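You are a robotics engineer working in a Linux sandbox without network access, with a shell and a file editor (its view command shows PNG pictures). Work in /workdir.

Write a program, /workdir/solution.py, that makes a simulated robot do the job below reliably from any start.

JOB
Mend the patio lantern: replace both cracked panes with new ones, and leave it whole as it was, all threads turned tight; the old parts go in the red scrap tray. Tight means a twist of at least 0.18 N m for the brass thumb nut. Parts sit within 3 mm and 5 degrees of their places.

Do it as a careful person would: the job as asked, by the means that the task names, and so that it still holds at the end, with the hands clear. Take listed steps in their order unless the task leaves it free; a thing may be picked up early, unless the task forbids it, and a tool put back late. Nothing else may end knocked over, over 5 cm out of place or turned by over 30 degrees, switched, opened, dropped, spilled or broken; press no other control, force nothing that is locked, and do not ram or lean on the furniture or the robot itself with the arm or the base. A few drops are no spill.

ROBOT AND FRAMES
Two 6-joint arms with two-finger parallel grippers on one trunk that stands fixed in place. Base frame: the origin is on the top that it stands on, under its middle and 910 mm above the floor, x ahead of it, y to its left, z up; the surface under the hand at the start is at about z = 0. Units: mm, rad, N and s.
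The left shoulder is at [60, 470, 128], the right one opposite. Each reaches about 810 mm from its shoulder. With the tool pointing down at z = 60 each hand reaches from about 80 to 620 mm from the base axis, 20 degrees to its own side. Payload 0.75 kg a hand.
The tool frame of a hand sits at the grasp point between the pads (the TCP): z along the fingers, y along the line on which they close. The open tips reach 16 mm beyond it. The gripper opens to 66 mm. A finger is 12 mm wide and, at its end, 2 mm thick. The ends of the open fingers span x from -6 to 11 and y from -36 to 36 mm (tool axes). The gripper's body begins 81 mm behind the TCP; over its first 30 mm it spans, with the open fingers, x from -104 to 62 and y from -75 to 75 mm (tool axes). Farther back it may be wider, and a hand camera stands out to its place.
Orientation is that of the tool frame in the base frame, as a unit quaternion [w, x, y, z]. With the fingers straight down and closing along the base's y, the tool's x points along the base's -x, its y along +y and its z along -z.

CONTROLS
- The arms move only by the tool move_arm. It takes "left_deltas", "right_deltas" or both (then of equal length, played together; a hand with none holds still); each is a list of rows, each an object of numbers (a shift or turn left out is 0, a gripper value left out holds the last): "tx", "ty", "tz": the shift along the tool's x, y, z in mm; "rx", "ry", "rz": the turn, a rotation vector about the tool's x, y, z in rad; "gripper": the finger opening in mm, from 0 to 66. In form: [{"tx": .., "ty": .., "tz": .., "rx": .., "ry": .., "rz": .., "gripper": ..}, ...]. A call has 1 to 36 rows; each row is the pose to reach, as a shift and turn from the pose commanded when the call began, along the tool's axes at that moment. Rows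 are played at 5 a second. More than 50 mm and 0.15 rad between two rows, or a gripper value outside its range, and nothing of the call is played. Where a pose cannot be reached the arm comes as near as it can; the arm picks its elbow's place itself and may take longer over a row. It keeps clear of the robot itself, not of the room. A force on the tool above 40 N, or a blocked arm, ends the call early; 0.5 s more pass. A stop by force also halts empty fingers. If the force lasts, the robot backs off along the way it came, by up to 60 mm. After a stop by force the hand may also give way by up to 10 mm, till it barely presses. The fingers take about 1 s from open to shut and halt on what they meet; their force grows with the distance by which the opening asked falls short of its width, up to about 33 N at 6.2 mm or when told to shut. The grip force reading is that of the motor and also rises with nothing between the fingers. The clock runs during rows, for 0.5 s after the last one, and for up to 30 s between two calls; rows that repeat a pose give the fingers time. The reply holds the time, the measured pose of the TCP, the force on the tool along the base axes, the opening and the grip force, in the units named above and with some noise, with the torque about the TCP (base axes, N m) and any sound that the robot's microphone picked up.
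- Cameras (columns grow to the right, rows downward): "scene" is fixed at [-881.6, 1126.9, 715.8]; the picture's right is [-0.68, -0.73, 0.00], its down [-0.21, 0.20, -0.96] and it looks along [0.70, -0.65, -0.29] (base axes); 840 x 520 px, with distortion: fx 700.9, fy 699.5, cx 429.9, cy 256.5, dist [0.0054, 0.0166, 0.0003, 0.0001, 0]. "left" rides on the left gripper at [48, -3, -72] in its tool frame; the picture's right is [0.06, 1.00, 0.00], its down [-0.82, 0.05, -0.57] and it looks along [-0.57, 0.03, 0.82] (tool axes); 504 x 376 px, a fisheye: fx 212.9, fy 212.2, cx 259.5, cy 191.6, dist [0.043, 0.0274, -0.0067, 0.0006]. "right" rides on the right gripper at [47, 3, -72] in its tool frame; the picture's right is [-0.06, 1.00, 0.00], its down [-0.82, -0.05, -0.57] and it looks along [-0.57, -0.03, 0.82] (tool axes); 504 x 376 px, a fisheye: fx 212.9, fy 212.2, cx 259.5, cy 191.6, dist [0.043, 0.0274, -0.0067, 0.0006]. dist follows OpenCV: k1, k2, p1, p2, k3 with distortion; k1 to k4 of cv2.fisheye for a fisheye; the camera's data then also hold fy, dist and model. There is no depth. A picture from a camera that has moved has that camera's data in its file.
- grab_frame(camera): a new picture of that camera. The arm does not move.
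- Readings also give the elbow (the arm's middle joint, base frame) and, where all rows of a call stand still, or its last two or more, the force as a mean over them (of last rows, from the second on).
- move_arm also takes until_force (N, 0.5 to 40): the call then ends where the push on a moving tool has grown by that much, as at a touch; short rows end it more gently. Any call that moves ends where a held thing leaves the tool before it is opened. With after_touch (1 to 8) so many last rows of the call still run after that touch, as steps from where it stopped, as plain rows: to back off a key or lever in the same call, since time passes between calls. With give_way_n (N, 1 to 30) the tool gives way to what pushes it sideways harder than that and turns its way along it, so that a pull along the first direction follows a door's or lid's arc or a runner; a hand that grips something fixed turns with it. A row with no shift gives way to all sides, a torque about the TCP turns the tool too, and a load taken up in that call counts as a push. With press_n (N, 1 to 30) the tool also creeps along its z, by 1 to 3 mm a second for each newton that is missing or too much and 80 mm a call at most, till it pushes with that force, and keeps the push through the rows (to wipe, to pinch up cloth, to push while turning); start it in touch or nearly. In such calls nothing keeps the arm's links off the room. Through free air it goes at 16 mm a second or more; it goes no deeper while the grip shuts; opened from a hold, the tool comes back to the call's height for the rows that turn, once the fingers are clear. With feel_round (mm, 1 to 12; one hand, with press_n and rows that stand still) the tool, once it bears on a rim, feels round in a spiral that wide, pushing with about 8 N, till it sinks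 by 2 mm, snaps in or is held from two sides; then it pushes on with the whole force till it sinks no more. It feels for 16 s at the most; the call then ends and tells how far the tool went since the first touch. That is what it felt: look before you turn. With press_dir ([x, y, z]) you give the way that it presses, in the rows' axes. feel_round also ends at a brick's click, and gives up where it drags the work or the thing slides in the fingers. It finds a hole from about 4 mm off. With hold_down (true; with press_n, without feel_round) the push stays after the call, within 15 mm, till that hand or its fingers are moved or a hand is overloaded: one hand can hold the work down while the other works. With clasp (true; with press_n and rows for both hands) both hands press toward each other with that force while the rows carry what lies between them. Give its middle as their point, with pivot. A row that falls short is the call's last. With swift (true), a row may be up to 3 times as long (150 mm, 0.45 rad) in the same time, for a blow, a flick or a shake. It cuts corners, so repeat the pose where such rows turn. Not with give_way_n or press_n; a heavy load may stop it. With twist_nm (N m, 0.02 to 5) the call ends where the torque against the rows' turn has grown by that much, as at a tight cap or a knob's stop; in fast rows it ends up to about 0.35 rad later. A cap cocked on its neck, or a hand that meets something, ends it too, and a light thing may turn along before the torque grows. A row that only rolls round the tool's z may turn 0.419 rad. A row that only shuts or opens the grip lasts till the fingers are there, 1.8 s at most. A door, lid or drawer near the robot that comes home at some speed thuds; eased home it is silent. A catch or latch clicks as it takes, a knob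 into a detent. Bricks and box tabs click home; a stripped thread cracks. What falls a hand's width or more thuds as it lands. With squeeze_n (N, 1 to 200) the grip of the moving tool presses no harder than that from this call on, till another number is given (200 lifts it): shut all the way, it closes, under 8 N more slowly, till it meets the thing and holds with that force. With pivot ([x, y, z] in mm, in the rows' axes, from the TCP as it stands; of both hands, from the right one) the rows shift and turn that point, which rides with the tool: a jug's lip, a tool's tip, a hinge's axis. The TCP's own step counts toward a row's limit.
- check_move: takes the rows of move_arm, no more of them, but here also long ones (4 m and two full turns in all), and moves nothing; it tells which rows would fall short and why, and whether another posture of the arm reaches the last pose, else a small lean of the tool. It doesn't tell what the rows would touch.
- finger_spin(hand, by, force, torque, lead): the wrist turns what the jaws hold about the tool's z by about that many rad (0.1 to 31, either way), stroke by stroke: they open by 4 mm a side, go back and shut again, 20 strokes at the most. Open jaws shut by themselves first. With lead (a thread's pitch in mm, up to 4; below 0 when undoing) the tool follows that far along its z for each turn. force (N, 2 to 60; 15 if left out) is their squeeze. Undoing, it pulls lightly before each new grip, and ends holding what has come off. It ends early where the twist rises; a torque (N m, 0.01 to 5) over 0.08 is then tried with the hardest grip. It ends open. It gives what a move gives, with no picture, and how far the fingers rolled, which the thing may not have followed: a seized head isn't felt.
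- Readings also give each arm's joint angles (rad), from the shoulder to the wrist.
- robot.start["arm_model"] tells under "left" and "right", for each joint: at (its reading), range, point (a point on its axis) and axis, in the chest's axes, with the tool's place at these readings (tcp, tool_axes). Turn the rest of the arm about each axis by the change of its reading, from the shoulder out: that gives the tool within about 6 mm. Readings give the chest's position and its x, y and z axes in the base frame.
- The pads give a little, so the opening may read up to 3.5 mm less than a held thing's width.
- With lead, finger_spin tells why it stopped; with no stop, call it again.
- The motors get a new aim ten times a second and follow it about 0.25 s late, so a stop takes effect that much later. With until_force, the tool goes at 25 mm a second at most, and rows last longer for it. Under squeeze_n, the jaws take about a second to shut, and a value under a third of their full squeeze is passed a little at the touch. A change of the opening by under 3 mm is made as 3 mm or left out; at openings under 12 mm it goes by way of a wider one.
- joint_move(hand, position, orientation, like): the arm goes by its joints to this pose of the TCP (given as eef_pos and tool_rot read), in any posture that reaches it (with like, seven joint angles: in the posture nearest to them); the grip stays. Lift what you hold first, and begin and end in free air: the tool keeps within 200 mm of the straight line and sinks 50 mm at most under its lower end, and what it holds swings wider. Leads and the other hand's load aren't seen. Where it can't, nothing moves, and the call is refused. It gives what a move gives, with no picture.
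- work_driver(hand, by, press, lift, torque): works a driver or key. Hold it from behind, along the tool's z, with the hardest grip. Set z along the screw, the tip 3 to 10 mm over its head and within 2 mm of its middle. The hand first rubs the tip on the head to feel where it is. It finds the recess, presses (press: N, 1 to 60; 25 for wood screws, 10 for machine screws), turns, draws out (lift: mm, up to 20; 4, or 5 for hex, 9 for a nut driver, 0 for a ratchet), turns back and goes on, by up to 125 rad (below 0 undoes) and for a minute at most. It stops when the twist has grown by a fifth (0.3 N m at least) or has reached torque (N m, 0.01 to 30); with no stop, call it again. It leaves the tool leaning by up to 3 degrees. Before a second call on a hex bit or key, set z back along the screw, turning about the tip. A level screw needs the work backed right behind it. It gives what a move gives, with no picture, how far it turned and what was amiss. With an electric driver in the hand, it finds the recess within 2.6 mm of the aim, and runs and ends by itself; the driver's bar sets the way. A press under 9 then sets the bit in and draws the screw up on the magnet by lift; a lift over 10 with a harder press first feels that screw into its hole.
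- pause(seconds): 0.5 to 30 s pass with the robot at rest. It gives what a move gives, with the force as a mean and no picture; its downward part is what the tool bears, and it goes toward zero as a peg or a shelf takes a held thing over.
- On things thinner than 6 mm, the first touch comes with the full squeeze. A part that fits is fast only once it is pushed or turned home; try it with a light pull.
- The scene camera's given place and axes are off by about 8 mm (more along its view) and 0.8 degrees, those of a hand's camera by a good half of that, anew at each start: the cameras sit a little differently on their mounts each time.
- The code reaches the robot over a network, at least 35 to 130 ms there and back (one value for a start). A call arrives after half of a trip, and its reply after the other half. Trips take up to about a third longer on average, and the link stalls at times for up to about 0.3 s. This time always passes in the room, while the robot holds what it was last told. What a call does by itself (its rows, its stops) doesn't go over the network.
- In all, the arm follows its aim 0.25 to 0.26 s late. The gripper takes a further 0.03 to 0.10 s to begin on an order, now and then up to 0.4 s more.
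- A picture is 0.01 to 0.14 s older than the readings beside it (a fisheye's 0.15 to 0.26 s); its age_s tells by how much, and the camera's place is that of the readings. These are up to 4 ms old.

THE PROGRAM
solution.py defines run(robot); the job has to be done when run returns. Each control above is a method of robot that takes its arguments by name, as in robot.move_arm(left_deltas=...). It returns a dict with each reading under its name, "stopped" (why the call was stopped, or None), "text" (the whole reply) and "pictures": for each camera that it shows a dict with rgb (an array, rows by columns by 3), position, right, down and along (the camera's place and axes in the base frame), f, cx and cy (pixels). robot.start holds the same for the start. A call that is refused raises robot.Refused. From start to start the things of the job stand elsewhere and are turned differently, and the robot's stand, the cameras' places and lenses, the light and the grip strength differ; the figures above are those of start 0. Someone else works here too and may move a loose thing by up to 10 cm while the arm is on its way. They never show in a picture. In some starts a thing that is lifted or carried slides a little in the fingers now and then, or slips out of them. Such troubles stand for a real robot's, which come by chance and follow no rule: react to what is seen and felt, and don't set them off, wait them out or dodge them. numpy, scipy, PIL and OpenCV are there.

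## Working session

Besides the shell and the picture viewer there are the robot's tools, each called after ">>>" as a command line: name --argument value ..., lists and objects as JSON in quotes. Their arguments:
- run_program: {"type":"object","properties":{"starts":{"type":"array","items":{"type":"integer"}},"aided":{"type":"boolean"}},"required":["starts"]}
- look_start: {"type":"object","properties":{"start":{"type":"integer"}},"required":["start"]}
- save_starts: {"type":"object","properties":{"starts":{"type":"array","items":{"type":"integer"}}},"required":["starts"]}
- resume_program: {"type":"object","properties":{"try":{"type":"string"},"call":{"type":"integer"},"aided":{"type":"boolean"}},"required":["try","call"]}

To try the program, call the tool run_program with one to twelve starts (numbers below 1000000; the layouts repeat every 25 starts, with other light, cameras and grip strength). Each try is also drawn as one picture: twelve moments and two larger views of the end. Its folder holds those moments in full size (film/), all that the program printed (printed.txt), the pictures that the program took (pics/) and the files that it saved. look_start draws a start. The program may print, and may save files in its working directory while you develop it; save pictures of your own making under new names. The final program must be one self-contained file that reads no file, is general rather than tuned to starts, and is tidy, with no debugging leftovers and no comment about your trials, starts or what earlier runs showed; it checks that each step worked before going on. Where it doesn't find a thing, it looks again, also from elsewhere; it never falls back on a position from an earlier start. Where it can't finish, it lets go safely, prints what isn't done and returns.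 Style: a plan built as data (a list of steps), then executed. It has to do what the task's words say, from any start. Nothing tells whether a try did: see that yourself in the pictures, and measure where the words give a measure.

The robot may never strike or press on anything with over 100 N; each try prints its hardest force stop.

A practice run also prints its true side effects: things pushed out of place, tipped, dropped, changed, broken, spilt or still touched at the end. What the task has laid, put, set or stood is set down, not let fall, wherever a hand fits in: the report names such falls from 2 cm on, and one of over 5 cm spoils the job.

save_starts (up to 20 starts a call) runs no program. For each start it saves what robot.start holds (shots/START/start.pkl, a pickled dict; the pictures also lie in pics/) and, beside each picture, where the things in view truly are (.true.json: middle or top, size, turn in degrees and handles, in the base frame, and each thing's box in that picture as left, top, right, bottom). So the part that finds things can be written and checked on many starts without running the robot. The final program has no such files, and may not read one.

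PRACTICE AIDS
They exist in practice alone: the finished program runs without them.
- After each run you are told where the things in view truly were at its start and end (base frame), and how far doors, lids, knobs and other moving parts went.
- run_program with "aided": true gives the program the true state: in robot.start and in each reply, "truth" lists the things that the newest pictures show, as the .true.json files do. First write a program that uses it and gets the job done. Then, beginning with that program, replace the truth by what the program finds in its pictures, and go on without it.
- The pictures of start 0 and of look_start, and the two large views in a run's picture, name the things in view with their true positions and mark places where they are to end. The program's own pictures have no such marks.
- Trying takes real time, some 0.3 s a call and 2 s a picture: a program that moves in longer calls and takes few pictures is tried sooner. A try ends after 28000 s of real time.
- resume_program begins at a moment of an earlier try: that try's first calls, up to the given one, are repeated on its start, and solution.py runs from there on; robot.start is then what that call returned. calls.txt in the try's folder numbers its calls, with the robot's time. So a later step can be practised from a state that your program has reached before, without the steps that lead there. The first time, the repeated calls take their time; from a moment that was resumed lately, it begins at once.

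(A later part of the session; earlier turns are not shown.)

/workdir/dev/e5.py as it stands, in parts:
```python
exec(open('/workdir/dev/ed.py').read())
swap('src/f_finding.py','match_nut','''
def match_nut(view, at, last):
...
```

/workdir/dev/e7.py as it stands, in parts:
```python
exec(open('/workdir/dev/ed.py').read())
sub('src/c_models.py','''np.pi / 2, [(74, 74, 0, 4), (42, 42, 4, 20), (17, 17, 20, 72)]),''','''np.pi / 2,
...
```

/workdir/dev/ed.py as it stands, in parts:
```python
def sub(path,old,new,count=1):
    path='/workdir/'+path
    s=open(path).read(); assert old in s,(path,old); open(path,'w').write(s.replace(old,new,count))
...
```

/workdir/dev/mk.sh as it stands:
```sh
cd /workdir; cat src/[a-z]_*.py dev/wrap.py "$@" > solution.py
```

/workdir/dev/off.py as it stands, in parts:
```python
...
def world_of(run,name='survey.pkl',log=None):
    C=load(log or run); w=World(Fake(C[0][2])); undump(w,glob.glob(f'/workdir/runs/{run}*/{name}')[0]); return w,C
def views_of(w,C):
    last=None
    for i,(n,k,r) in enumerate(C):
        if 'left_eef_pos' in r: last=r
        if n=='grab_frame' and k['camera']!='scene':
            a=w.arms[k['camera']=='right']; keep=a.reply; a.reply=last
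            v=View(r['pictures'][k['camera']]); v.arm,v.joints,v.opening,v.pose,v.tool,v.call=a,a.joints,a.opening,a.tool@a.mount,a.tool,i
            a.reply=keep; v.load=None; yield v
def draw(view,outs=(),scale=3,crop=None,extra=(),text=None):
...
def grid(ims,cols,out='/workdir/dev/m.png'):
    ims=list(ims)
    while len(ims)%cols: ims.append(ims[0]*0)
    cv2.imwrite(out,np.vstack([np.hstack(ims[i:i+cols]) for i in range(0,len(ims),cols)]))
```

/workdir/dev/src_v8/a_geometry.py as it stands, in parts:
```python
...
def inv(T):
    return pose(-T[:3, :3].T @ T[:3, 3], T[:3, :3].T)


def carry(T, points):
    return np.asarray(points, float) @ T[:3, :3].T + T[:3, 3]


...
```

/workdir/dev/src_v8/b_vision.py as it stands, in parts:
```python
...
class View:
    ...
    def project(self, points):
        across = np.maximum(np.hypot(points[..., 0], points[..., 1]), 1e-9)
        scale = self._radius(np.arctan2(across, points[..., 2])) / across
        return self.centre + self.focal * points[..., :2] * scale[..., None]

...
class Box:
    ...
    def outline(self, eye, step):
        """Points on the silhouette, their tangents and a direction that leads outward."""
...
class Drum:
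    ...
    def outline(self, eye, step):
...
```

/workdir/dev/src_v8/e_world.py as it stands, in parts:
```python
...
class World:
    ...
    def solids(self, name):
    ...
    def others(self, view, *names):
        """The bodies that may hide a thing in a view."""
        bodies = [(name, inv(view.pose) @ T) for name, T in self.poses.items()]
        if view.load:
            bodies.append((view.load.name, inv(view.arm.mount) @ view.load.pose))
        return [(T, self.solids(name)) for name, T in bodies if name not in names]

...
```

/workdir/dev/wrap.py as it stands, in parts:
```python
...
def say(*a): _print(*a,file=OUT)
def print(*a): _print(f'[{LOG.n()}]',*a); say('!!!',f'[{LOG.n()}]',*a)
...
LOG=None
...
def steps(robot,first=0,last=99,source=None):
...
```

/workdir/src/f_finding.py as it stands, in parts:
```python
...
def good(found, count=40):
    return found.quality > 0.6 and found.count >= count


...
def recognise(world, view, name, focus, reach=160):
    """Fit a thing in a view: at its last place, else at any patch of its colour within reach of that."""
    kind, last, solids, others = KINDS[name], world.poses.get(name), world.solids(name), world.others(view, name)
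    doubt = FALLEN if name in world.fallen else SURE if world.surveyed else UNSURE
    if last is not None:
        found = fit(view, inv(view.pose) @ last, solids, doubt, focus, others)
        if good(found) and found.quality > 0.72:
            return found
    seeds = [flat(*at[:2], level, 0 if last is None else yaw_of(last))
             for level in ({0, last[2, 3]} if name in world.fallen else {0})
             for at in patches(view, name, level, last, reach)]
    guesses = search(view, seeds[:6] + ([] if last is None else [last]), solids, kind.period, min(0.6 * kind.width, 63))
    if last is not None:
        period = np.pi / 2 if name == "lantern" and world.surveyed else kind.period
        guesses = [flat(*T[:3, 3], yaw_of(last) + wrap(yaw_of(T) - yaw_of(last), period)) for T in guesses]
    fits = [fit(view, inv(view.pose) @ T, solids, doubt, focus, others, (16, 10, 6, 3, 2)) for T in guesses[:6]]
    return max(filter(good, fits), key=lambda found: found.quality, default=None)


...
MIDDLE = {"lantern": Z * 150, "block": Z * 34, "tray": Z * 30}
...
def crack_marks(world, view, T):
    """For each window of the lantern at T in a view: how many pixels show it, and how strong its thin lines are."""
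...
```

```bash
cd /workdir && cat > dev/t80.py <<'EOF'
exec(open('/workdir/dev/off.py').read())
ims=[]
for run,calls in [('047_start82',(42,)),('047_start85',(42,)),('047_start78',(55,75)),('047_start86',(58,64))]:
    w,C=world_of(run,'step1.pkl')
    for v in views_of(w,C[:100]):
        if v.call in calls:
            T=inv(v.pose)@w.poses['block']; o=outline(v,T,w.solids('block'),w.others(v,'block'))
            c=v.project(carry(T,Z*34)); c=np.clip(c,(70,70),(430,305))
            ims.append(draw(v,[(o,T)],scale=3.5,crop=(int(c[0])-70,int(c[1])-70,int(c[0])+70,int(c[1])+70),text=f'{run} {v.call}'))
grid(ims,3)
EOF
python3 dev/t80.py; grep -h "recognise.*block (" runs/047_start8[2356]/out.txt | cut -c1-110 | head -30
```

```text
[20 t29] recognise left block (263.3,360.9,3.2 yaw 107.9 tilt 1.1) q 0.98 n 43 <pane block [257.0, 359.0, 17.0
[42 t93] recognise left block (260.1,357.3,-0.0 yaw 108.2 tilt 0.4) q 1.00 n 78 <pane block [257.0, 359.0, 17.
[377 t799] recognise left block (259.9,357.1,-0.2 yaw 108.2 tilt 0.1) q 0.99 n 82 <pane block [257.0, 359.0, 1
[438 t896] recognise left block (260.3,357.3,0.0 yaw 108.2 tilt 0.2) q 1.00 n 121 <pane block [257.0, 359.0, 1
[20 t31] recognise left block (250.5,68.1,-27.7 yaw 171.4 tilt 1.7) q 1.00 n 50 <pane block [247.0, 59.0, 17.0
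[20 t31] recognise right block (246.9,70.0,-2.2 yaw 82.3 tilt 1.2) q 0.88 n 49 <pane block [247.0, 59.0, 17.0]
[54 t132] recognise left block (254.3,64.8,4.5 yaw 81.7 tilt 0.3) q 1.00 n 96 <pane block [247.0, 59.0, 17.0] 
[57 t142] recognise left block (257.6,65.0,3.0 yaw 81.9 tilt 0.9) q 0.99 n 68 <pane block [247.0, 59.0, 17.0] 
[60 t152] recognise left block (252.8,65.2,4.2 yaw 82.0 tilt 0.9) q 0.95 n 58 <pane block [247.0, 59.0, 17.0] 
[63 t163] recognise left block (254.6,64.6,4.1 yaw 81.9 tilt 0.3) q 1.00 n 96 <pane block [247.0, 59.0, 17.0] 
[86 t232] recognise right block (250.0,60.3,-0.8 yaw 82.4 tilt 0.9) q 0.82 n 94 <pane block [247.0, 59.0, 17.0
[141 t382] recognise left block (252.9,61.8,3.6 yaw 82.4 tilt 0.4) q 1.00 n 95 <pane block [247.0, 59.0, 17.0]
[144 t393] recognise left block (256.0,62.4,2.9 yaw 82.4 tilt 0.2) q 0.97 n 64 <pane block [247.0, 59.0, 17.0]
[147 t405] recognise left block (252.0,62.6,3.3 yaw 82.5 tilt 0.4) q 0.96 n 48 <pane block [247.0, 59.0, 17.0]
[150 t416] recognise left block (253.4,61.8,3.3 yaw 82.5 tilt 0.3) q 1.00 n 93 <pane block [247.0, 59.0, 17.0]
[155 t439] recognise right block (249.7,60.1,-0.5 yaw 82.6 tilt 1.0) q 0.86 n 89 <pane block [247.0, 59.0, 17.
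[180 t493] recognise right block (249.8,60.5,-0.3 yaw 82.5 tilt 0.9) q 0.81 n 91 <pane block [247.0, 59.0, 17.
[216 t647] recognise left block (253.3,61.6,3.7 yaw 82.4 tilt 0.3) q 1.00 n 92 <pane block [247.0, 59.0, 17.0]
[219 t662] recognise left block (255.8,63.3,3.1 yaw 82.5 tilt 0.9) q 0.96 n 64 <pane block [247.0, 59.0, 17.0]
[222 t678] recognise left block (252.5,62.3,3.3 yaw 82.7 tilt 0.4) q 0.96 n 50 <pane block [247.0, 59.0, 17.0]
[225 t692] recognise left block (253.7,61.5,3.4 yaw 82.5 tilt 0.2) q 1.00 n 93 <pane block [247.0, 59.0, 17.0]
[237 t739] recognise left block (253.4,61.1,4.0 yaw 82.7 tilt 0.3) q 1.00 n 98 <pane block [247.0, 59.0, 17.0]
[265 t794] recognise right block (250.1,59.8,-0.1 yaw 82.6 tilt 0.9) q 1.00 n 87 <pane block [247.0, 59.0, 17.
[301 t946] recognise left block (253.1,62.0,3.5 yaw 82.3 tilt 0.2) q 1.00 n 94 <pane block [247.0, 59.0, 17.0]
[304 t962] recognise left block (255.1,62.3,2.8 yaw 82.5 tilt 0.6) q 1.00 n 61 <pane block [247.0, 59.0, 17.0]
[307 t978] recognise left block (252.6,62.1,3.3 yaw 82.6 tilt 0.3) q 0.96 n 49 <pane block [247.0, 59.0, 17.0]
[310 t993] recognise left block (253.7,61.8,3.4 yaw 82.6 tilt 0.4) q 1.00 n 95 <pane block [247.0, 59.0, 17.0]
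[363 t1187] recognise left block (253.1,61.7,3.8 yaw 82.3 tilt 0.2) q 1.00 n 95 <pane block [247.0, 59.0, 17.0
[366 t1202] recognise left block (256.2,62.4,3.0 yaw 82.4 tilt 0.3) q 0.94 n 64 <pane block [247.0, 59.0, 17.0
[369 t1219] recognise left block (252.1,62.3,3.3 yaw 82.7 tilt 0.7) q 0.96 n 51 <pane block [247.0, 59.0, 17.0
```

View /workdir/dev/m.png

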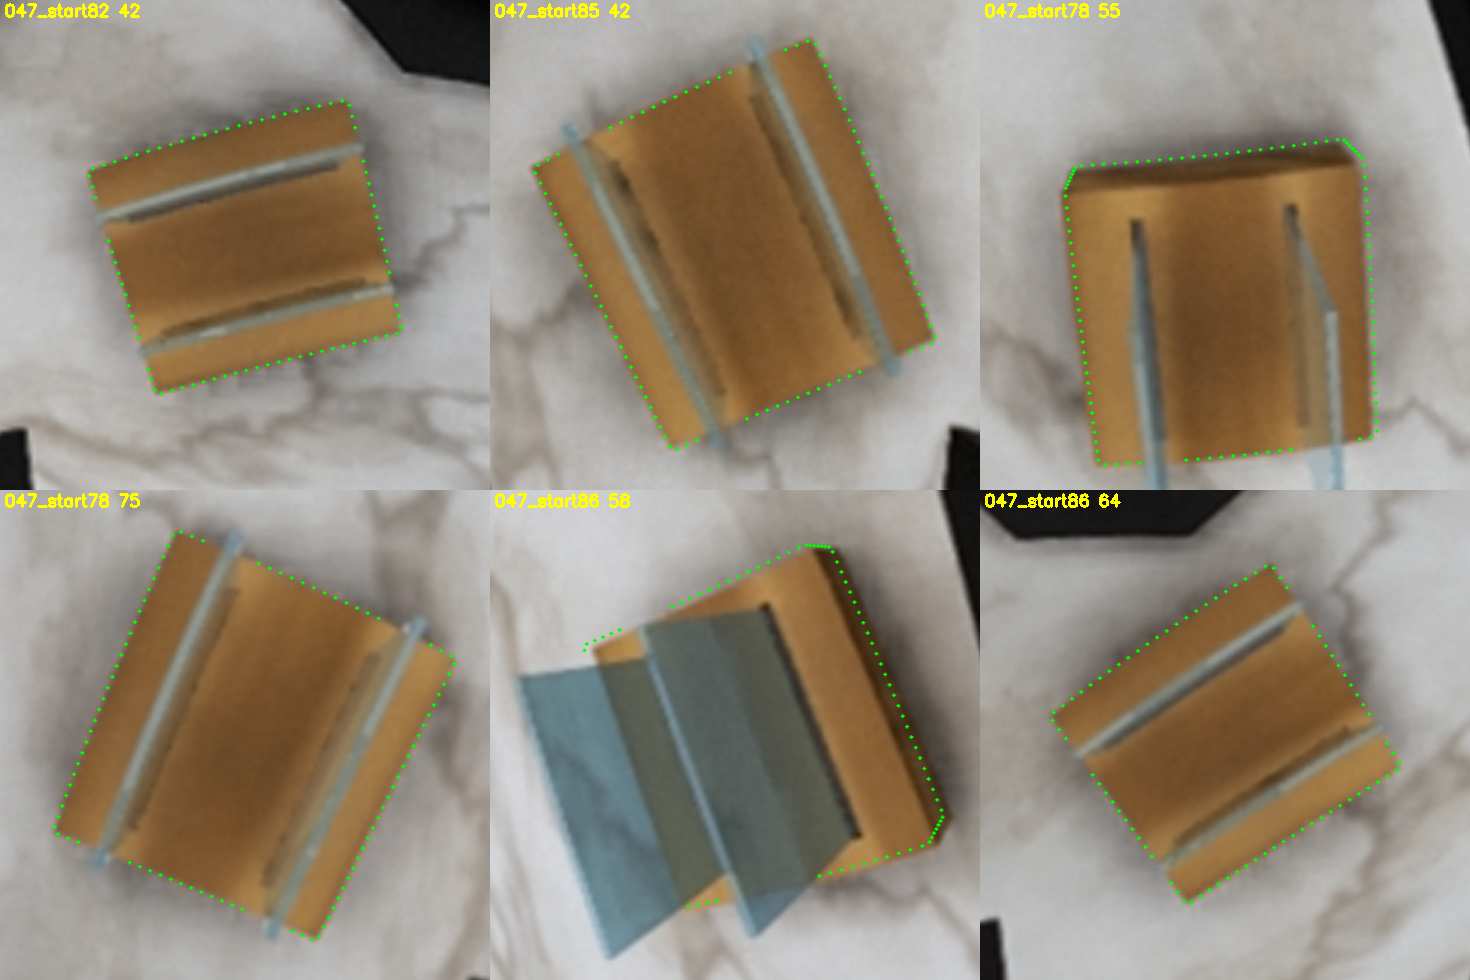

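```bash
cd /workdir && python3 - <<'EOF'
import glob,re,numpy as np
for d in sorted(glob.glob('runs/0[2-4]*')):
    try: t=open(d+'/out.txt').read()
    except: continue
    for name in ('pane block','red scrap tray'):
        m=re.findall('<'+name+r' \[(\S+), (\S+), \S+\] (\S+) ',t)
        if m:
            a=np.array(m,float); dd=a[-1]-a[0]
            if np.hypot(*dd[:2])>15: print(d[5:],name,round(np.hypot(*dd[:2])),round((dd[2]+180)%360-180))
EOF
```

```text
035_start58 pane block 134 1
044_start64 pane block 61 25
044_start69 pane block 54 -23
044_start70 pane block 18 -12
047_start76 pane block 64 -26
047_start79 pane block 61 37
047_start84 pane block 77 -33
```

```bash
cd /workdir && cat > /tmp/e6.py <<'EOF'
exec(open('/workdir/dev/ed.py').read())
sub('src/f_finding.py','if good(found) and found.quality > 0.72:','if good(found) and found.quality > (0.72 if world.surveyed else 0.9):')
sub('src/f_finding.py','period = np.pi / 2 if name == "lantern" and world.surveyed else kind.period','period = np.pi / 2 if name in ("lantern", "block") and world.surveyed else kind.period')
EOF
python3 /tmp/e6.py; for s in 75 76 77 78 79 80 81 82 84 85 86; do echo "$s: twist $(awk '/=== STEP 1[57]/{printf "%s ", last} /resisting_twist/{prev=cur; cur=$4; last=prev"/"cur}' runs/047_start$s/out.txt) jig $(grep -c jiggle runs/047_start$s/out.txt) panes: $(grep -E 'pane_ends' runs/047_start$s/out.txt | awk '{printf "%s,%s  ",$4,$5}') NONE $(awk '/=== STEP 1 /,0' runs/047_start$s/out.txt | grep -c NONE)"; done
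```

```text
75: twist 0.40/0.42 0.37/0.38  jig 1 panes: 1.8,1.8  1.0,4.0  -0.5,-0.2  -0.8,0.0   NONE 0
76: twist 0.26/0.34 0.33/0.36  jig 0 panes: -0.2,1.2  0.2,1.8  0.0,0.2  -0.2,-0.2   NONE 1
77: twist 0.28/0.32 0.30/0.31  jig 2 panes: -0.2,0.2  -0.5,0.2  0.2,-0.5  0.2,-0.5   NONE 0
78: twist 0.34/0.40 0.34/0.37  jig 0 panes: 0.0,-0.2  -0.8,-0.5  2.8,2.5   NONE 0
79: twist 0.45/0.44 0.32/0.32  jig 2 panes: 0.2,0.2  -0.5,-0.5  -0.2,-0.2  1.0,1.0   NONE 0
80: twist 0.29/0.33 0.35/0.32  jig 2 panes: -0.5,-5.8  0.0,0.5  -0.5,0.2  -1.5,-0.2   NONE 0
81: twist 0.41/0.42 0.28/0.34  jig 3 panes: 0.0,-0.2  0.2,0.0  0.5,0.2  -0.2,0.2   NONE 0
82: twist 0.30/0.36 0.29/0.38  jig 0 panes: 0.5,0.8  -0.8,0.0   NONE 0
84: twist 0.38/0.43 0.37/0.33  jig 0 panes: -1.2,-2.2  -0.5,-0.5  3.5,-1.2  -1.2,0.0  -0.2,0.8   NONE 0
85: twist 0.30/0.32 0.30/0.31  jig 1 panes: -0.5,0.2  -0.2,0.8  -1.2,0.0  -1.2,-0.2   NONE 0
86: twist 0.32/0.29 0.28/0.34  jig 0 panes: 1.0,1.0  0.0,0.2   NONE 0
```

```bash
cd /workdir && cat > dev/sv.py <<'EOF'
def main(robot):
    w=steps(robot,0,1)
    r=LOG.calls[0][2]
    say('stays',[(s.name[0],s.view.arm.side[0],s.stay) for s in w.sightings])
EOF
sh dev/mk.sh dev/sv.py
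```

```text
(no output)
```

>>> run_program --starts '[73,83,100,101,102,103,104,105,106,107,108,109]' --aided true

```text
start 73: the program ran to its end; ended at 190 s after 72 calls; force stops 0; side effects: none; picture: runs/048_start73/film.png
truly, at the start (base frame, mm): patio lantern middle [229.0, 9.0, 85.0], turned 74.0 degrees; lantern pane middle [224.0, -214.0, 65.0], turned 90.0 degrees; lantern pane middle [171.0, -214.0, 65.0], turned 90.0 degrees; lantern pane middle [181.0, 23.0, 85.0], turned 74.0 degrees; lantern pane middle [215.0, -39.0, 85.0], turned 164.0 degrees; lantern frame middle [229.0, 9.0, 148.0], turned 74.0 degrees; lantern roof middle [229.0, 9.0, 189.0], turned 74.0 degrees; brass thumb nut middle [265.0, -56.0, 165.0], turned 74.0 degrees; brass thumb nut middle [193.0, 74.0, 165.0], turned 74.0 degrees; cracked pane middle [277.0, -5.0, 85.0], turned 74.0 degrees; cracked pane middle [243.0, 57.0, 85.0], turned 164.0 degrees; scrap tray top [264.0, 302.0, 4.0], turned 79.0 degrees; pane block middle [197.0, -214.0, 17.0], turned 90.0 degrees; red scrap tray middle [264.0, 302.0, 15.0], turned 79.0 degrees
truly, at the end (base frame, mm): patio lantern middle [229.0, 9.0, 85.0], turned 74.0 degrees; lantern pane middle [224.0, -214.0, 65.0], turned 90.0 degrees; lantern pane middle [171.0, -214.0, 65.0], turned 90.0 degrees; lantern pane middle [181.0, 23.0, 85.0], turned 74.0 degrees; lantern pane middle [215.0, -39.0, 85.0], turned 164.0 degrees; lantern frame middle [229.0, 9.0, 148.0], turned 74.0 degrees; lantern roof middle [229.0, 9.0, 189.0], turned 74.0 degrees; brass thumb nut middle [265.0, -56.0, 165.0], turned 74.0 degrees; brass thumb nut middle [193.0, 74.0, 165.0], turned 74.0 degrees; cracked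 pane middle [277.0, -5.0, 85.0], turned 74.0 degrees; cracked pane middle [243.0, 57.0, 85.0], turned 164.0 degrees; scrap tray top [264.0, 302.0, 4.0], turned 79.0 degrees; pane block middle [197.0, -214.0, 17.0], turned 90.0 degrees; red scrap tray middle [264.0, 302.0, 15.0], turned 79.0 degrees

start 83: the program ran to its end; ended at 201 s after 70 calls; force stops 0; side effects: none; picture: runs/048_start83/film.png
truly, at the start (base frame, mm): patio lantern middle [202.0, -149.0, 85.0], turned -152.0 degrees; lantern pane middle [221.0, 62.0, 65.0], turned -96.0 degrees; lantern pane middle [274.0, 56.0, 65.0], turned -96.0 degrees; lantern pane middle [225.0, -193.0, 85.0], turned -152.0 degrees; lantern pane middle [246.0, -126.0, 85.0], turned -62.0 degrees; lantern frame middle [202.0, -149.0, 148.0], turned -152.0 degrees; lantern roof middle [202.0, -149.0, 189.0], turned -152.0 degrees; brass thumb nut middle [224.0, -78.0, 165.0], turned -152.0 degrees; brass thumb nut middle [180.0, -220.0, 165.0], turned -152.0 degrees; cracked pane middle [178.0, -105.0, 85.0], turned -152.0 degrees; cracked pane middle [158.0, -173.0, 85.0], turned -62.0 degrees; scrap tray top [289.0, -431.0, 4.0], turned -85.0 degrees; red scrap tray middle [289.0, -431.0, 15.0], turned -85.0 degrees
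truly, at the end (base frame, mm): patio lantern middle [202.0, -149.0, 85.0], turned -152.0 degrees; lantern pane middle [221.0, 62.0, 65.0], turned -96.0 degrees; lantern pane middle [274.0, 56.0, 65.0], turned -96.0 degrees; lantern pane middle [225.0, -193.0, 85.0], turned -152.0 degrees; lantern pane middle [246.0, -126.0, 85.0], turned -62.0 degrees; lantern frame middle [202.0, -149.0, 148.0], turned -152.0 degrees; lantern roof middle [202.0, -149.0, 189.0], turned -152.0 degrees; brass thumb nut middle [224.0, -78.0, 165.0], turned -152.0 degrees; brass thumb nut middle [180.0, -220.0, 165.0], turned -152.0 degrees; cracked pane middle [178.0, -105.0, 85.0], turned -152.0 degrees; cracked pane middle [158.0, -173.0, 85.0], turned -62.0 degrees; scrap tray top [289.0, -431.0, 4.0], turned -85.0 degrees; pane block middle [247.0, 59.0, 17.0], turned -96.0 degrees; red scrap tray middle [289.0, -431.0, 15.0], turned -85.0 degrees

start 100: the program ran to its end; ended at 164 s after 64 calls; force stops 0; side effects: none; picture: runs/048_start100/film.png
truly, at the start (base frame, mm): patio lantern middle [167.0, 38.0, 85.0], turned -136.0 degrees; lantern pane middle [243.0, 254.0, 65.0], turned -89.0 degrees; lantern pane middle [296.0, 255.0, 65.0], turned -89.0 degrees; lantern pane middle [202.0, 2.0, 85.0], turned -136.0 degrees; lantern pane middle [203.0, 73.0, 85.0], turned -46.0 degrees; lantern frame middle [167.0, 38.0, 148.0], turned -136.0 degrees; lantern roof middle [167.0, 38.0, 189.0], turned -136.0 degrees; brass thumb nut middle [168.0, 112.0, 165.0], turned -136.0 degrees; brass thumb nut middle [166.0, -36.0, 165.0], turned -136.0 degrees; cracked pane middle [132.0, 74.0, 85.0], turned -136.0 degrees; cracked pane middle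 [131.0, 3.0, 85.0], turned -46.0 degrees; scrap tray top [267.0, -231.0, 4.0], turned -76.0 degrees; pane block middle [269.0, 254.0, 17.0], turned -89.0 degrees; red scrap tray middle [267.0, -231.0, 15.0], turned -76.0 degrees; leaflet middle [685.0, 174.0, 133.0], turned -82.0 degrees
truly, at the end (base frame, mm): patio lantern middle [167.0, 38.0, 85.0], turned -136.0 degrees; lantern pane middle [243.0, 254.0, 65.0], turned -89.0 degrees; lantern pane middle [296.0, 255.0, 65.0], turned -89.0 degrees; lantern pane middle [202.0, 2.0, 85.0], turned -136.0 degrees; lantern pane middle [203.0, 73.0, 85.0], turned -46.0 degrees; lantern frame middle [167.0, 38.0, 148.0], turned -136.0 degrees; lantern roof middle [167.0, 38.0, 189.0], turned -136.0 degrees; brass thumb nut middle [168.0, 112.0, 165.0], turned -136.0 degrees; brass thumb nut middle [166.0, -36.0, 165.0], turned -136.0 degrees; cracked pane middle [132.0, 74.0, 85.0], turned -136.0 degrees; cracked pane middle [131.0, 3.0, 85.0], turned -46.0 degrees; scrap tray top [267.0, -231.0, 4.0], turned -76.0 degrees; red scrap tray middle [267.0, -231.0, 15.0], turned -76.0 degrees; pane block middle [269.0, 254.0, 17.0], turned -89.0 degrees

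start 101: the program ran to its end; ended at 373 s after 112 calls; force stops 0; side effects: none; picture: runs/048_start101/film.png
truly, at the start (base frame, mm): patio lantern middle [159.0, -4.0, 85.0], turned 84.0 degrees; lantern pane middle [227.0, -209.0, 65.0], turned 88.0 degrees; lantern pane middle [174.0, -207.0, 65.0], turned 88.0 degrees; lantern pane middle [110.0, 1.0, 85.0], turned 84.0 degrees; lantern pane middle [154.0, -53.0, 85.0], turned 174.0 degrees; lantern frame middle [159.0, -4.0, 148.0], turned 84.0 degrees; lantern roof middle [159.0, -4.0, 189.0], turned 84.0 degrees; brass thumb nut middle [206.0, -61.0, 165.0], turned 84.0 degrees; brass thumb nut middle [112.0, 54.0, 165.0], turned 84.0 degrees; cracked pane middle [209.0, -9.0, 85.0], turned 84.0 degrees; cracked pane middle [164.0, 46.0, 85.0], turned 174.0 degrees; scrap tray top [235.0, 238.0, 4.0], turned 100.0 degrees; red scrap tray middle [235.0, 238.0, 15.0], turned 100.0 degrees; pane block middle [201.0, -208.0, 17.0], turned 88.0 degrees
truly, at the end (base frame, mm): patio lantern middle [159.0, -4.0, 85.0], turned 84.0 degrees; lantern pane middle [227.0, -209.0, 65.0], turned 88.0 degrees; lantern pane middle [174.0, -207.0, 65.0], turned 88.0 degrees; lantern pane middle [110.0, 1.0, 85.0], turned 84.0 degrees; lantern pane middle [154.0, -53.0, 85.0], turned 174.0 degrees; lantern frame middle [159.0, -4.0, 148.0], turned 84.0 degrees; lantern roof middle [159.0, -4.0, 189.0], turned 84.0 degrees; brass thumb nut middle [206.0, -61.0, 165.0], turned 84.0 degrees; brass thumb nut middle [112.0, 54.0, 165.0], turned 84.0 degrees; cracked pane middle [209.0, -9.0, 85.0], turned 84.0 degrees; cracked pane middle [164.0, 46.0, 85.0], turned 174.0 degrees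; scrap tray top [235.0, 238.0, 4.0], turned 100.0 degrees; red scrap tray middle [235.0, 238.0, 15.0], turned 100.0 degrees; drying tray middle [380.0, 350.0, -195.0], turned 180.0 degrees; pane block middle [201.0, -208.0, 17.0], turned 88.0 degrees
[70] find the cracked panes: the cracked panes can't be told from the sound ones
[76] find the cracked panes: the cracked panes can't be told from the sound ones
[82] find the cracked panes: the cracked panes can't be told from the sound ones
[100] find the cracked panes: the cracked panes can't be told from the sound ones
[106] find the cracked panes: the cracked panes can't be told from the sound ones
[112] find the cracked panes: the cracked panes can't be told from the sound ones
[112] GAVE UP at 1

start 102: the program ran to its end; ended at 182 s after 66 calls; force stops 0; side effects: none; picture: runs/048_start102/film.png
truly, at the start (base frame, mm): patio lantern middle [219.0, -54.0, 85.0], turned -19.0 degrees; lantern pane middle [298.0, -253.0, 65.0], turned 87.0 degrees; lantern pane middle [245.0, -250.0, 65.0], turned 87.0 degrees; lantern pane middle [235.0, -6.0, 85.0], turned -19.0 degrees; lantern pane middle [172.0, -38.0, 85.0], turned 71.0 degrees; lantern frame middle [219.0, -54.0, 148.0], turned -19.0 degrees; lantern roof middle [219.0, -54.0, 189.0], turned -19.0 degrees; brass thumb nut middle [153.0, -86.0, 165.0], turned -19.0 degrees; brass thumb nut middle [286.0, -21.0, 165.0], turned -19.0 degrees; cracked pane middle [203.0, -101.0, 85.0], turned -19.0 degrees; cracked pane middle [267.0, -70.0, 85.0], turned 71.0 degrees; scrap tray top [257.0, 259.0, 4.0], turned 79.0 degrees; pane block middle [272.0, -252.0, 17.0], turned 87.0 degrees; red scrap tray middle [257.0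, 259.0, 15.0], turned 79.0 degrees
truly, at the end (base frame, mm): patio lantern middle [219.0, -54.0, 85.0], turned -19.0 degrees; lantern pane middle [298.0, -253.0, 65.0], turned 87.0 degrees; lantern pane middle [245.0, -250.0, 65.0], turned 87.0 degrees; lantern pane middle [235.0, -6.0, 85.0], turned -19.0 degrees; lantern pane middle [172.0, -38.0, 85.0], turned 71.0 degrees; lantern frame middle [219.0, -54.0, 148.0], turned -19.0 degrees; lantern roof middle [219.0, -54.0, 189.0], turned -19.0 degrees; brass thumb nut middle [153.0, -86.0, 165.0], turned -19.0 degrees; brass thumb nut middle [286.0, -21.0, 165.0], turned -19.0 degrees; cracked pane middle [203.0, -101.0, 85.0], turned -19.0 degrees; cracked pane middle [267.0, -70.0, 85.0], turned 71.0 degrees; scrap tray top [257.0, 259.0, 4.0], turned 79.0 degrees; red scrap tray middle [257.0, 259.0, 15.0], turned 79.0 degrees; pane block middle [272.0, -252.0, 17.0], turned 87.0 degrees

start 103: the program ran to its end; ended at 183 s after 66 calls; force stops 0; side effects: none; picture: runs/048_start103/film.png
truly, at the start (base frame, mm): patio lantern middle [299.0, 124.0, 85.0], turned 56.0 degrees; lantern pane middle [204.0, -126.0, 65.0], turned 63.0 degrees; lantern pane middle [157.0, -102.0, 65.0], turned 63.0 degrees; lantern pane middle [257.0, 153.0, 85.0], turned 56.0 degrees; lantern pane middle [270.0, 83.0, 85.0], turned 146.0 degrees; lantern frame middle [299.0, 124.0, 148.0], turned 56.0 degrees; lantern roof middle [299.0, 124.0, 189.0], turned 56.0 degrees; brass thumb nut middle [312.0, 51.0, 165.0], turned 56.0 degrees; brass thumb nut middle [285.0, 197.0, 165.0], turned 56.0 degrees; cracked pane middle [340.0, 96.0, 85.0], turned 56.0 degrees; cracked pane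 middle [327.0, 166.0, 85.0], turned 146.0 degrees; scrap tray top [258.0, 392.0, 4.0], turned 54.0 degrees; red scrap tray middle [258.0, 392.0, 15.0], turned 54.0 degrees
truly, at the end (base frame, mm): patio lantern middle [299.0, 124.0, 85.0], turned 56.0 degrees; lantern pane middle [204.0, -126.0, 65.0], turned 63.0 degrees; lantern pane middle [157.0, -102.0, 65.0], turned 63.0 degrees; lantern pane middle [257.0, 153.0, 85.0], turned 56.0 degrees; lantern pane middle [270.0, 83.0, 85.0], turned 146.0 degrees; lantern frame middle [299.0, 124.0, 148.0], turned 56.0 degrees; lantern roof middle [299.0, 124.0, 189.0], turned 56.0 degrees; brass thumb nut middle [312.0, 51.0, 165.0], turned 56.0 degrees; brass thumb nut middle [285.0, 197.0, 165.0], turned 56.0 degrees; cracked pane middle [340.0, 96.0, 85.0], turned 56.0 degrees; cracked pane middle [327.0, 166.0, 85.0], turned 146.0 degrees; scrap tray top [258.0, 392.0, 4.0], turned 54.0 degrees; red scrap tray middle [258.0, 392.0, 15.0], turned 54.0 degrees

start 104: the program ran to its end; ended at 178 s after 64 calls; force stops 0; side effects: none; picture: runs/048_start104/film.png
truly, at the start (base frame, mm): patio lantern middle [358.0, -36.0, 85.0], turned 115.0 degrees; lantern pane middle [239.0, -245.0, 65.0], turned 90.0 degrees; lantern pane middle [186.0, -244.0, 65.0], turned 90.0 degrees; lantern pane middle [313.0, -58.0, 85.0], turned 115.0 degrees; lantern pane middle [379.0, -82.0, 85.0], turned -155.0 degrees; lantern frame middle [358.0, -36.0, 148.0], turned 115.0 degrees; lantern roof middle [358.0, -36.0, 189.0], turned 115.0 degrees; brass thumb nut middle [428.0, -62.0, 165.0], turned 115.0 degrees; brass thumb nut middle [288.0, -11.0, 165.0], turned 115.0 degrees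; cracked pane middle [403.0, -15.0, 85.0], turned 115.0 degrees; cracked pane middle [337.0, 9.0, 85.0], turned -155.0 degrees; scrap tray top [177.0, 232.0, 4.0], turned 92.0 degrees; pane block middle [213.0, -245.0, 17.0], turned 90.0 degrees; red scrap tray middle [177.0, 232.0, 15.0], turned 92.0 degrees
truly, at the end (base frame, mm): patio lantern middle [358.0, -36.0, 85.0], turned 115.0 degrees; lantern pane middle [239.0, -245.0, 65.0], turned 90.0 degrees; lantern pane middle [186.0, -244.0, 65.0], turned 90.0 degrees; lantern pane middle [313.0, -58.0, 85.0], turned 115.0 degrees; lantern pane middle [379.0, -82.0, 85.0], turned -155.0 degrees; lantern frame middle [358.0, -36.0, 148.0], turned 115.0 degrees; lantern roof middle [358.0, -36.0, 189.0], turned 115.0 degrees; brass thumb nut middle [428.0, -62.0, 165.0], turned 115.0 degrees; brass thumb nut middle [288.0, -11.0, 165.0], turned 115.0 degrees; cracked pane middle [403.0, -15.0, 85.0], turned 115.0 degrees; cracked pane middle [337.0, 9.0, 85.0], turned -155.0 degrees; scrap tray top [177.0, 232.0, 4.0], turned 92.0 degrees; red scrap tray middle [177.0, 232.0, 15.0], turned 92.0 degrees; pane block middle [213.0, -245.0, 17.0], turned 90.0 degrees

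start 105: the program ran to its end; ended at 192 s after 65 calls; force stops 0; side effects: none; picture: runs/048_start105/film.png
truly, at the start (base frame, mm): patio lantern middle [286.0, 75.0, 85.0], turned 23.0 degrees; lantern pane middle [306.0, -201.0, 65.0], turned 74.0 degrees; lantern pane middle [255.0, -186.0, 65.0], turned 74.0 degrees; lantern pane middle [266.0, 121.0, 85.0], turned 23.0 degrees; lantern pane middle [240.0, 56.0, 85.0], turned 113.0 degrees; lantern frame middle [286.0, 75.0, 148.0], turned 23.0 degrees; lantern roof middle [286.0, 75.0, 189.0], turned 23.0 degrees; brass thumb nut middle [258.0, 6.0, 165.0], turned 23.0 degrees; brass thumb nut middle [313.0, 144.0, 165.0], turned 23.0 degrees; cracked pane middle [306.0, 29.0, 85.0], turned 23.0 degrees; cracked pane middle [332.0, 95.0, 85.0], turned 113.0 degrees; scrap tray top [316.0, 352.0, 4.0], turned 101.0 degrees; pane block middle [280.0, -193.0, 17.0], turned 74.0 degrees; red scrap tray middle [316.0, 352.0, 15.0], turned 101.0 degrees
truly, at the end (base frame, mm): patio lantern middle [286.0, 75.0, 85.0], turned 23.0 degrees; lantern pane middle [306.0, -201.0, 65.0], turned 74.0 degrees; lantern pane middle [255.0, -186.0, 65.0], turned 74.0 degrees; lantern pane middle [266.0, 121.0, 85.0], turned 23.0 degrees; lantern pane middle [240.0, 56.0, 85.0], turned 113.0 degrees; lantern frame middle [286.0, 75.0, 148.0], turned 23.0 degrees; lantern roof middle [286.0, 75.0, 189.0], turned 23.0 degrees; brass thumb nut middle [258.0, 6.0, 165.0], turned 23.0 degrees; brass thumb nut middle [313.0, 144.0, 165.0], turned 23.0 degrees; cracked pane middle [306.0, 29.0, 85.0], turned 23.0 degrees; cracked pane middle [332.0, 95.0, 85.0], turned 113.0 degrees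; scrap tray top [316.0, 352.0, 4.0], turned 101.0 degrees; red scrap tray middle [316.0, 352.0, 15.0], turned 101.0 degrees; pane block middle [280.0, -193.0, 17.0], turned 74.0 degrees

start 106: the program ran to its end; ended at 193 s after 72 calls; force stops 0; side effects: none; picture: runs/048_start106/film.png
truly, at the start (base frame, mm): patio lantern middle [159.0, -72.0, 85.0], turned -4.0 degrees; lantern pane middle [233.0, -310.0, 65.0], turned 92.0 degrees; lantern pane middle [180.0, -313.0, 65.0], turned 92.0 degrees; lantern pane middle [162.0, -22.0, 85.0], turned -4.0 degrees; lantern pane middle [109.0, -68.0, 85.0], turned 86.0 degrees; lantern frame middle [159.0, -72.0, 148.0], turned -4.0 degrees; lantern roof middle [159.0, -72.0, 189.0], turned -4.0 degrees; brass thumb nut middle [103.0, -120.0, 165.0], turned -4.0 degrees; brass thumb nut middle [215.0, -23.0, 165.0], turned -4.0 degrees; cracked pane middle [155.0, -122.0, 85.0], turned -4.0 degrees; cracked pane middle [209.0, -75.0, 85.0], turned 86.0 degrees; scrap tray top [206.0, 174.0, 4.0], turned 117.0 degrees; pane block middle [207.0, -312.0, 17.0], turned 92.0 degrees; red scrap tray middle [206.0, 174.0, 15.0], turned 117.0 degrees
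truly, at the end (base frame, mm): patio lantern middle [159.0, -72.0, 85.0], turned -4.0 degrees; lantern pane middle [233.0, -310.0, 65.0], turned 92.0 degrees; lantern pane middle [180.0, -313.0, 65.0], turned 92.0 degrees; lantern pane middle [162.0, -22.0, 85.0], turned -4.0 degrees; lantern pane middle [109.0, -68.0, 85.0], turned 86.0 degrees; lantern frame middle [159.0, -72.0, 148.0], turned -4.0 degrees; lantern roof middle [159.0, -72.0, 189.0], turned -4.0 degrees; brass thumb nut middle [103.0, -120.0, 165.0], turned -4.0 degrees; brass thumb nut middle [215.0, -23.0, 165.0], turned -4.0 degrees; cracked pane middle [155.0, -122.0, 85.0], turned -4.0 degrees; cracked pane middle [209.0, -75.0, 85.0], turned 86.0 degrees; scrap tray top [206.0, 174.0, 4.0], turned 117.0 degrees; pane block middle [207.0, -312.0, 17.0], turned 92.0 degrees

start 107: the program ran to its end; ended at 204 s after 70 calls; force stops 0; side effects: none; picture: runs/048_start107/film.png
truly, at the start (base frame, mm): patio lantern middle [76.0, 163.0, 85.0], turned -59.0 degrees; lantern pane middle [231.0, 350.0, 65.0], turned -71.0 degrees; lantern pane middle [282.0, 367.0, 65.0], turned -71.0 degrees; lantern pane middle [118.0, 189.0, 85.0], turned -59.0 degrees; lantern pane middle [49.0, 206.0, 85.0], turned 31.0 degrees; lantern frame middle [76.0, 163.0, 148.0], turned -59.0 degrees; lantern roof middle [76.0, 163.0, 189.0], turned -59.0 degrees; brass thumb nut middle [3.0, 180.0, 165.0], turned -59.0 degrees; brass thumb nut middle [148.0, 146.0, 165.0], turned -59.0 degrees; cracked pane middle [33.0, 137.0, 85.0], turned -59.0 degrees; cracked pane middle [102.0, 120.0, 85.0], turned 31.0 degrees; scrap tray top [223.0, -149.0, 4.0], turned -90.0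 degrees; pane block middle [257.0, 359.0, 17.0], turned -71.0 degrees
truly, at the end (base frame, mm): patio lantern middle [76.0, 163.0, 85.0], turned -59.0 degrees; lantern pane middle [231.0, 350.0, 65.0], turned -71.0 degrees; lantern pane middle [282.0, 367.0, 65.0], turned -71.0 degrees; lantern pane middle [118.0, 189.0, 85.0], turned -59.0 degrees; lantern pane middle [49.0, 206.0, 85.0], turned 31.0 degrees; lantern frame middle [76.0, 163.0, 148.0], turned -59.0 degrees; lantern roof middle [76.0, 163.0, 189.0], turned -59.0 degrees; brass thumb nut middle [3.0, 180.0, 165.0], turned -59.0 degrees; brass thumb nut middle [148.0, 146.0, 165.0], turned -59.0 degrees; cracked pane middle [33.0, 137.0, 85.0], turned -59.0 degrees; cracked pane middle [102.0, 120.0, 85.0], turned 31.0 degrees; scrap tray top [223.0, -149.0, 4.0], turned -90.0 degrees; pane block middle [257.0, 359.0, 17.0], turned -71.0 degrees

start 108: the program ran to its end; ended at 195 s after 70 calls; force stops 0; side effects: none; picture: runs/048_start108/film.png
truly, at the start (base frame, mm): patio lantern middle [202.0, -149.0, 85.0], turned -152.0 degrees; lantern pane middle [221.0, 62.0, 65.0], turned -96.0 degrees; lantern pane middle [274.0, 56.0, 65.0], turned -96.0 degrees; lantern pane middle [225.0, -193.0, 85.0], turned -152.0 degrees; lantern pane middle [246.0, -126.0, 85.0], turned -62.0 degrees; lantern frame middle [202.0, -149.0, 148.0], turned -152.0 degrees; lantern roof middle [202.0, -149.0, 189.0], turned -152.0 degrees; brass thumb nut middle [224.0, -78.0, 165.0], turned -152.0 degrees; brass thumb nut middle [180.0, -220.0, 165.0], turned -152.0 degrees; cracked pane middle [178.0, -105.0, 85.0], turned -152.0 degrees; cracked pane middle [158.0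, -173.0, 85.0], turned -62.0 degrees; scrap tray top [289.0, -431.0, 4.0], turned -85.0 degrees; red scrap tray middle [289.0, -431.0, 15.0], turned -85.0 degrees
truly, at the end (base frame, mm): patio lantern middle [202.0, -149.0, 85.0], turned -152.0 degrees; lantern pane middle [221.0, 62.0, 65.0], turned -96.0 degrees; lantern pane middle [274.0, 56.0, 65.0], turned -96.0 degrees; lantern pane middle [225.0, -193.0, 85.0], turned -152.0 degrees; lantern pane middle [246.0, -126.0, 85.0], turned -62.0 degrees; lantern frame middle [202.0, -149.0, 148.0], turned -152.0 degrees; lantern roof middle [202.0, -149.0, 189.0], turned -152.0 degrees; brass thumb nut middle [224.0, -78.0, 165.0], turned -152.0 degrees; brass thumb nut middle [180.0, -220.0, 165.0], turned -152.0 degrees; cracked pane middle [178.0, -105.0, 85.0], turned -152.0 degrees; cracked pane middle [158.0, -173.0, 85.0], turned -62.0 degrees; scrap tray top [289.0, -431.0, 4.0], turned -85.0 degrees; red scrap tray middle [289.0, -431.0, 15.0], turned -85.0 degrees

start 109: the program ran to its end; ended at 174 s after 66 calls; force stops 0; side effects: none; picture: runs/048_start109/film.png
truly, at the start (base frame, mm): patio lantern middle [259.0, -8.0, 85.0], turned 1.0 degrees; lantern pane middle [208.0, -216.0, 65.0], turned 87.0 degrees; lantern pane middle [155.0, -214.0, 65.0], turned 87.0 degrees; lantern pane middle [258.0, 42.0, 85.0], turned 1.0 degrees; lantern pane middle [209.0, -9.0, 85.0], turned 91.0 degrees; lantern frame middle [259.0, -8.0, 148.0], turned 1.0 degrees; lantern roof middle [259.0, -8.0, 189.0], turned 1.0 degrees; brass thumb nut middle [208.0, -62.0, 165.0], turned 1.0 degrees; brass thumb nut middle [310.0, 45.0, 165.0], turned 1.0 degrees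; cracked pane middle [260.0, -58.0, 85.0], turned 1.0 degrees; cracked pane middle [309.0, -7.0, 85.0], turned 91.0 degrees; scrap tray top [268.0, 256.0, 4.0], turned 119.0 degrees; pane block middle [181.0, -215.0, 17.0], turned 87.0 degrees; red scrap tray middle [268.0, 256.0, 15.0], turned 119.0 degrees
truly, at the end (base frame, mm): patio lantern middle [259.0, -8.0, 85.0], turned 1.0 degrees; lantern pane middle [208.0, -216.0, 65.0], turned 87.0 degrees; lantern pane middle [155.0, -214.0, 65.0], turned 87.0 degrees; lantern pane middle [258.0, 42.0, 85.0], turned 1.0 degrees; lantern pane middle [209.0, -9.0, 85.0], turned 91.0 degrees; lantern frame middle [259.0, -8.0, 148.0], turned 1.0 degrees; lantern roof middle [259.0, -8.0, 189.0], turned 1.0 degrees; brass thumb nut middle [208.0, -62.0, 165.0], turned 1.0 degrees; brass thumb nut middle [310.0, 45.0, 165.0], turned 1.0 degrees; cracked pane middle [260.0, -58.0, 85.0], turned 1.0 degrees; cracked pane middle [309.0, -7.0, 85.0], turned 91.0 degrees; scrap tray top [268.0, 256.0, 4.0], turned 119.0 degrees; pane block middle [181.0, -215.0, 17.0], turned 87.0 degrees; red scrap tray middle [268.0, 256.0, 15.0], turned 119.0 degrees
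```

```bash
cd /workdir && grep -E "crack_marks|!!!|recognise" runs/048_start101/out.txt | awk '/crack_marks/{f=1} f' | cut -c1-120 | head -32; cat > dev/t81.py <<'EOF'
exec(open('/workdir/dev/off.py').read())
run='048_start101'
w,C=world_of(run,'step1.pkl'); ims=[]
for v in views_of(w,C[:71]):
    f=recognise(w,v,'lantern',MIDDLE['lantern'])
    if f:
        m=crack_marks(w,v,f.pose)
        if max(a for a,_ in m)>500:
            c=v.project(carry(f.pose,Z*85)); c=np.clip(c,(80,80),(420,295))
            ims.append(draw(v,scale=2.5,crop=(int(c[0])-80,int(c[1])-80,int(c[0])+80,int(c[1])+80),text=f'{v.call} '+' '.join(f'{k}:{a}/{s:.2f}' for k,(a,s) in enumerate(m) if a>300)))
grid(ims[:12],4)
EOF
python3 dev/t81.py
```

```text
[64 t174] crack_marks 1:1381/0.15 (1.1s)
[64 t174] crack_marks 3:1400/0.06 (1.1s)
[64 t174] crack_marks 0:2423/0.55 (1.2s)
[64 t174] crack_marks 3:302/0.08 (1.1s)
[64 t174] crack_marks 0:2976/0.56 (1.2s)
[64 t174] crack_marks 3:401/0.06 (1.2s)
[64 t174] crack_marks 0:3618/0.51 (1.1s)
[64 t174] crack_marks 0:3452/0.47 (1.2s)
[64 t174] crack_marks 1:3196/0.25 (1.2s)
[64 t174] crack_marks 1:3042/0.22 (1.2s)
[64 t174] crack_marks 0:2888/0.38 (1.2s)
[67 t208] recognise left lantern (155.9,-7.0,-0.5 yaw 84.7 tilt 0.2) q 0.97 n 90 <patio lantern [159.0, -4.0, 85.0] 84.0
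[67 t208] crack_marks 1:3297/0.19 (1.1s)
[70 t213] recognise left lantern (155.7,-6.8,-0.7 yaw 84.4 tilt 0.2) q 0.90 n 87 <patio lantern [159.0, -4.0, 85.0] 84.0
[70 t213] crack_marks 1:3299/0.19 (1.3s)
!!! [70] find the cracked panes: the cracked panes can't be told from the sound ones
[70 t213] crack_marks 1:1381/0.15 (1.1s)
[70 t213] crack_marks 3:1400/0.06 
[70 t213] crack_marks 0:2423/0.55 (1.1s)
[70 t213] crack_marks 3:302/0.08 (1.1s)
[70 t213] crack_marks 0:2976/0.56 (1.2s)
[70 t213] crack_marks 3:401/0.06 
[70 t213] crack_marks 0:3618/0.51 
[70 t213] crack_marks 0:3452/0.47 
[70 t213] crack_marks 1:3196/0.25 
[70 t213] crack_marks 1:3042/0.22 
[70 t213] crack_marks 0:2888/0.38 (1.1s)
[73 t232] recognise left lantern (156.0,-6.8,-0.9 yaw 84.4 tilt 0.2) q 0.97 n 92 <patio lantern [159.0, -4.0, 85.0] 84.0
[73 t232] crack_marks 1:3289/0.20 (1.2s)
[76 t238] recognise left lantern (155.4,-7.1,-0.5 yaw 84.3 tilt 0.2) q 0.94 n 90 <patio lantern [159.0, -4.0, 85.0] 84.0
[76 t238] crack_marks 1:3286/0.20 (1.1s)
!!! [76] find the cracked panes: the cracked panes can't be told from the sound ones
```

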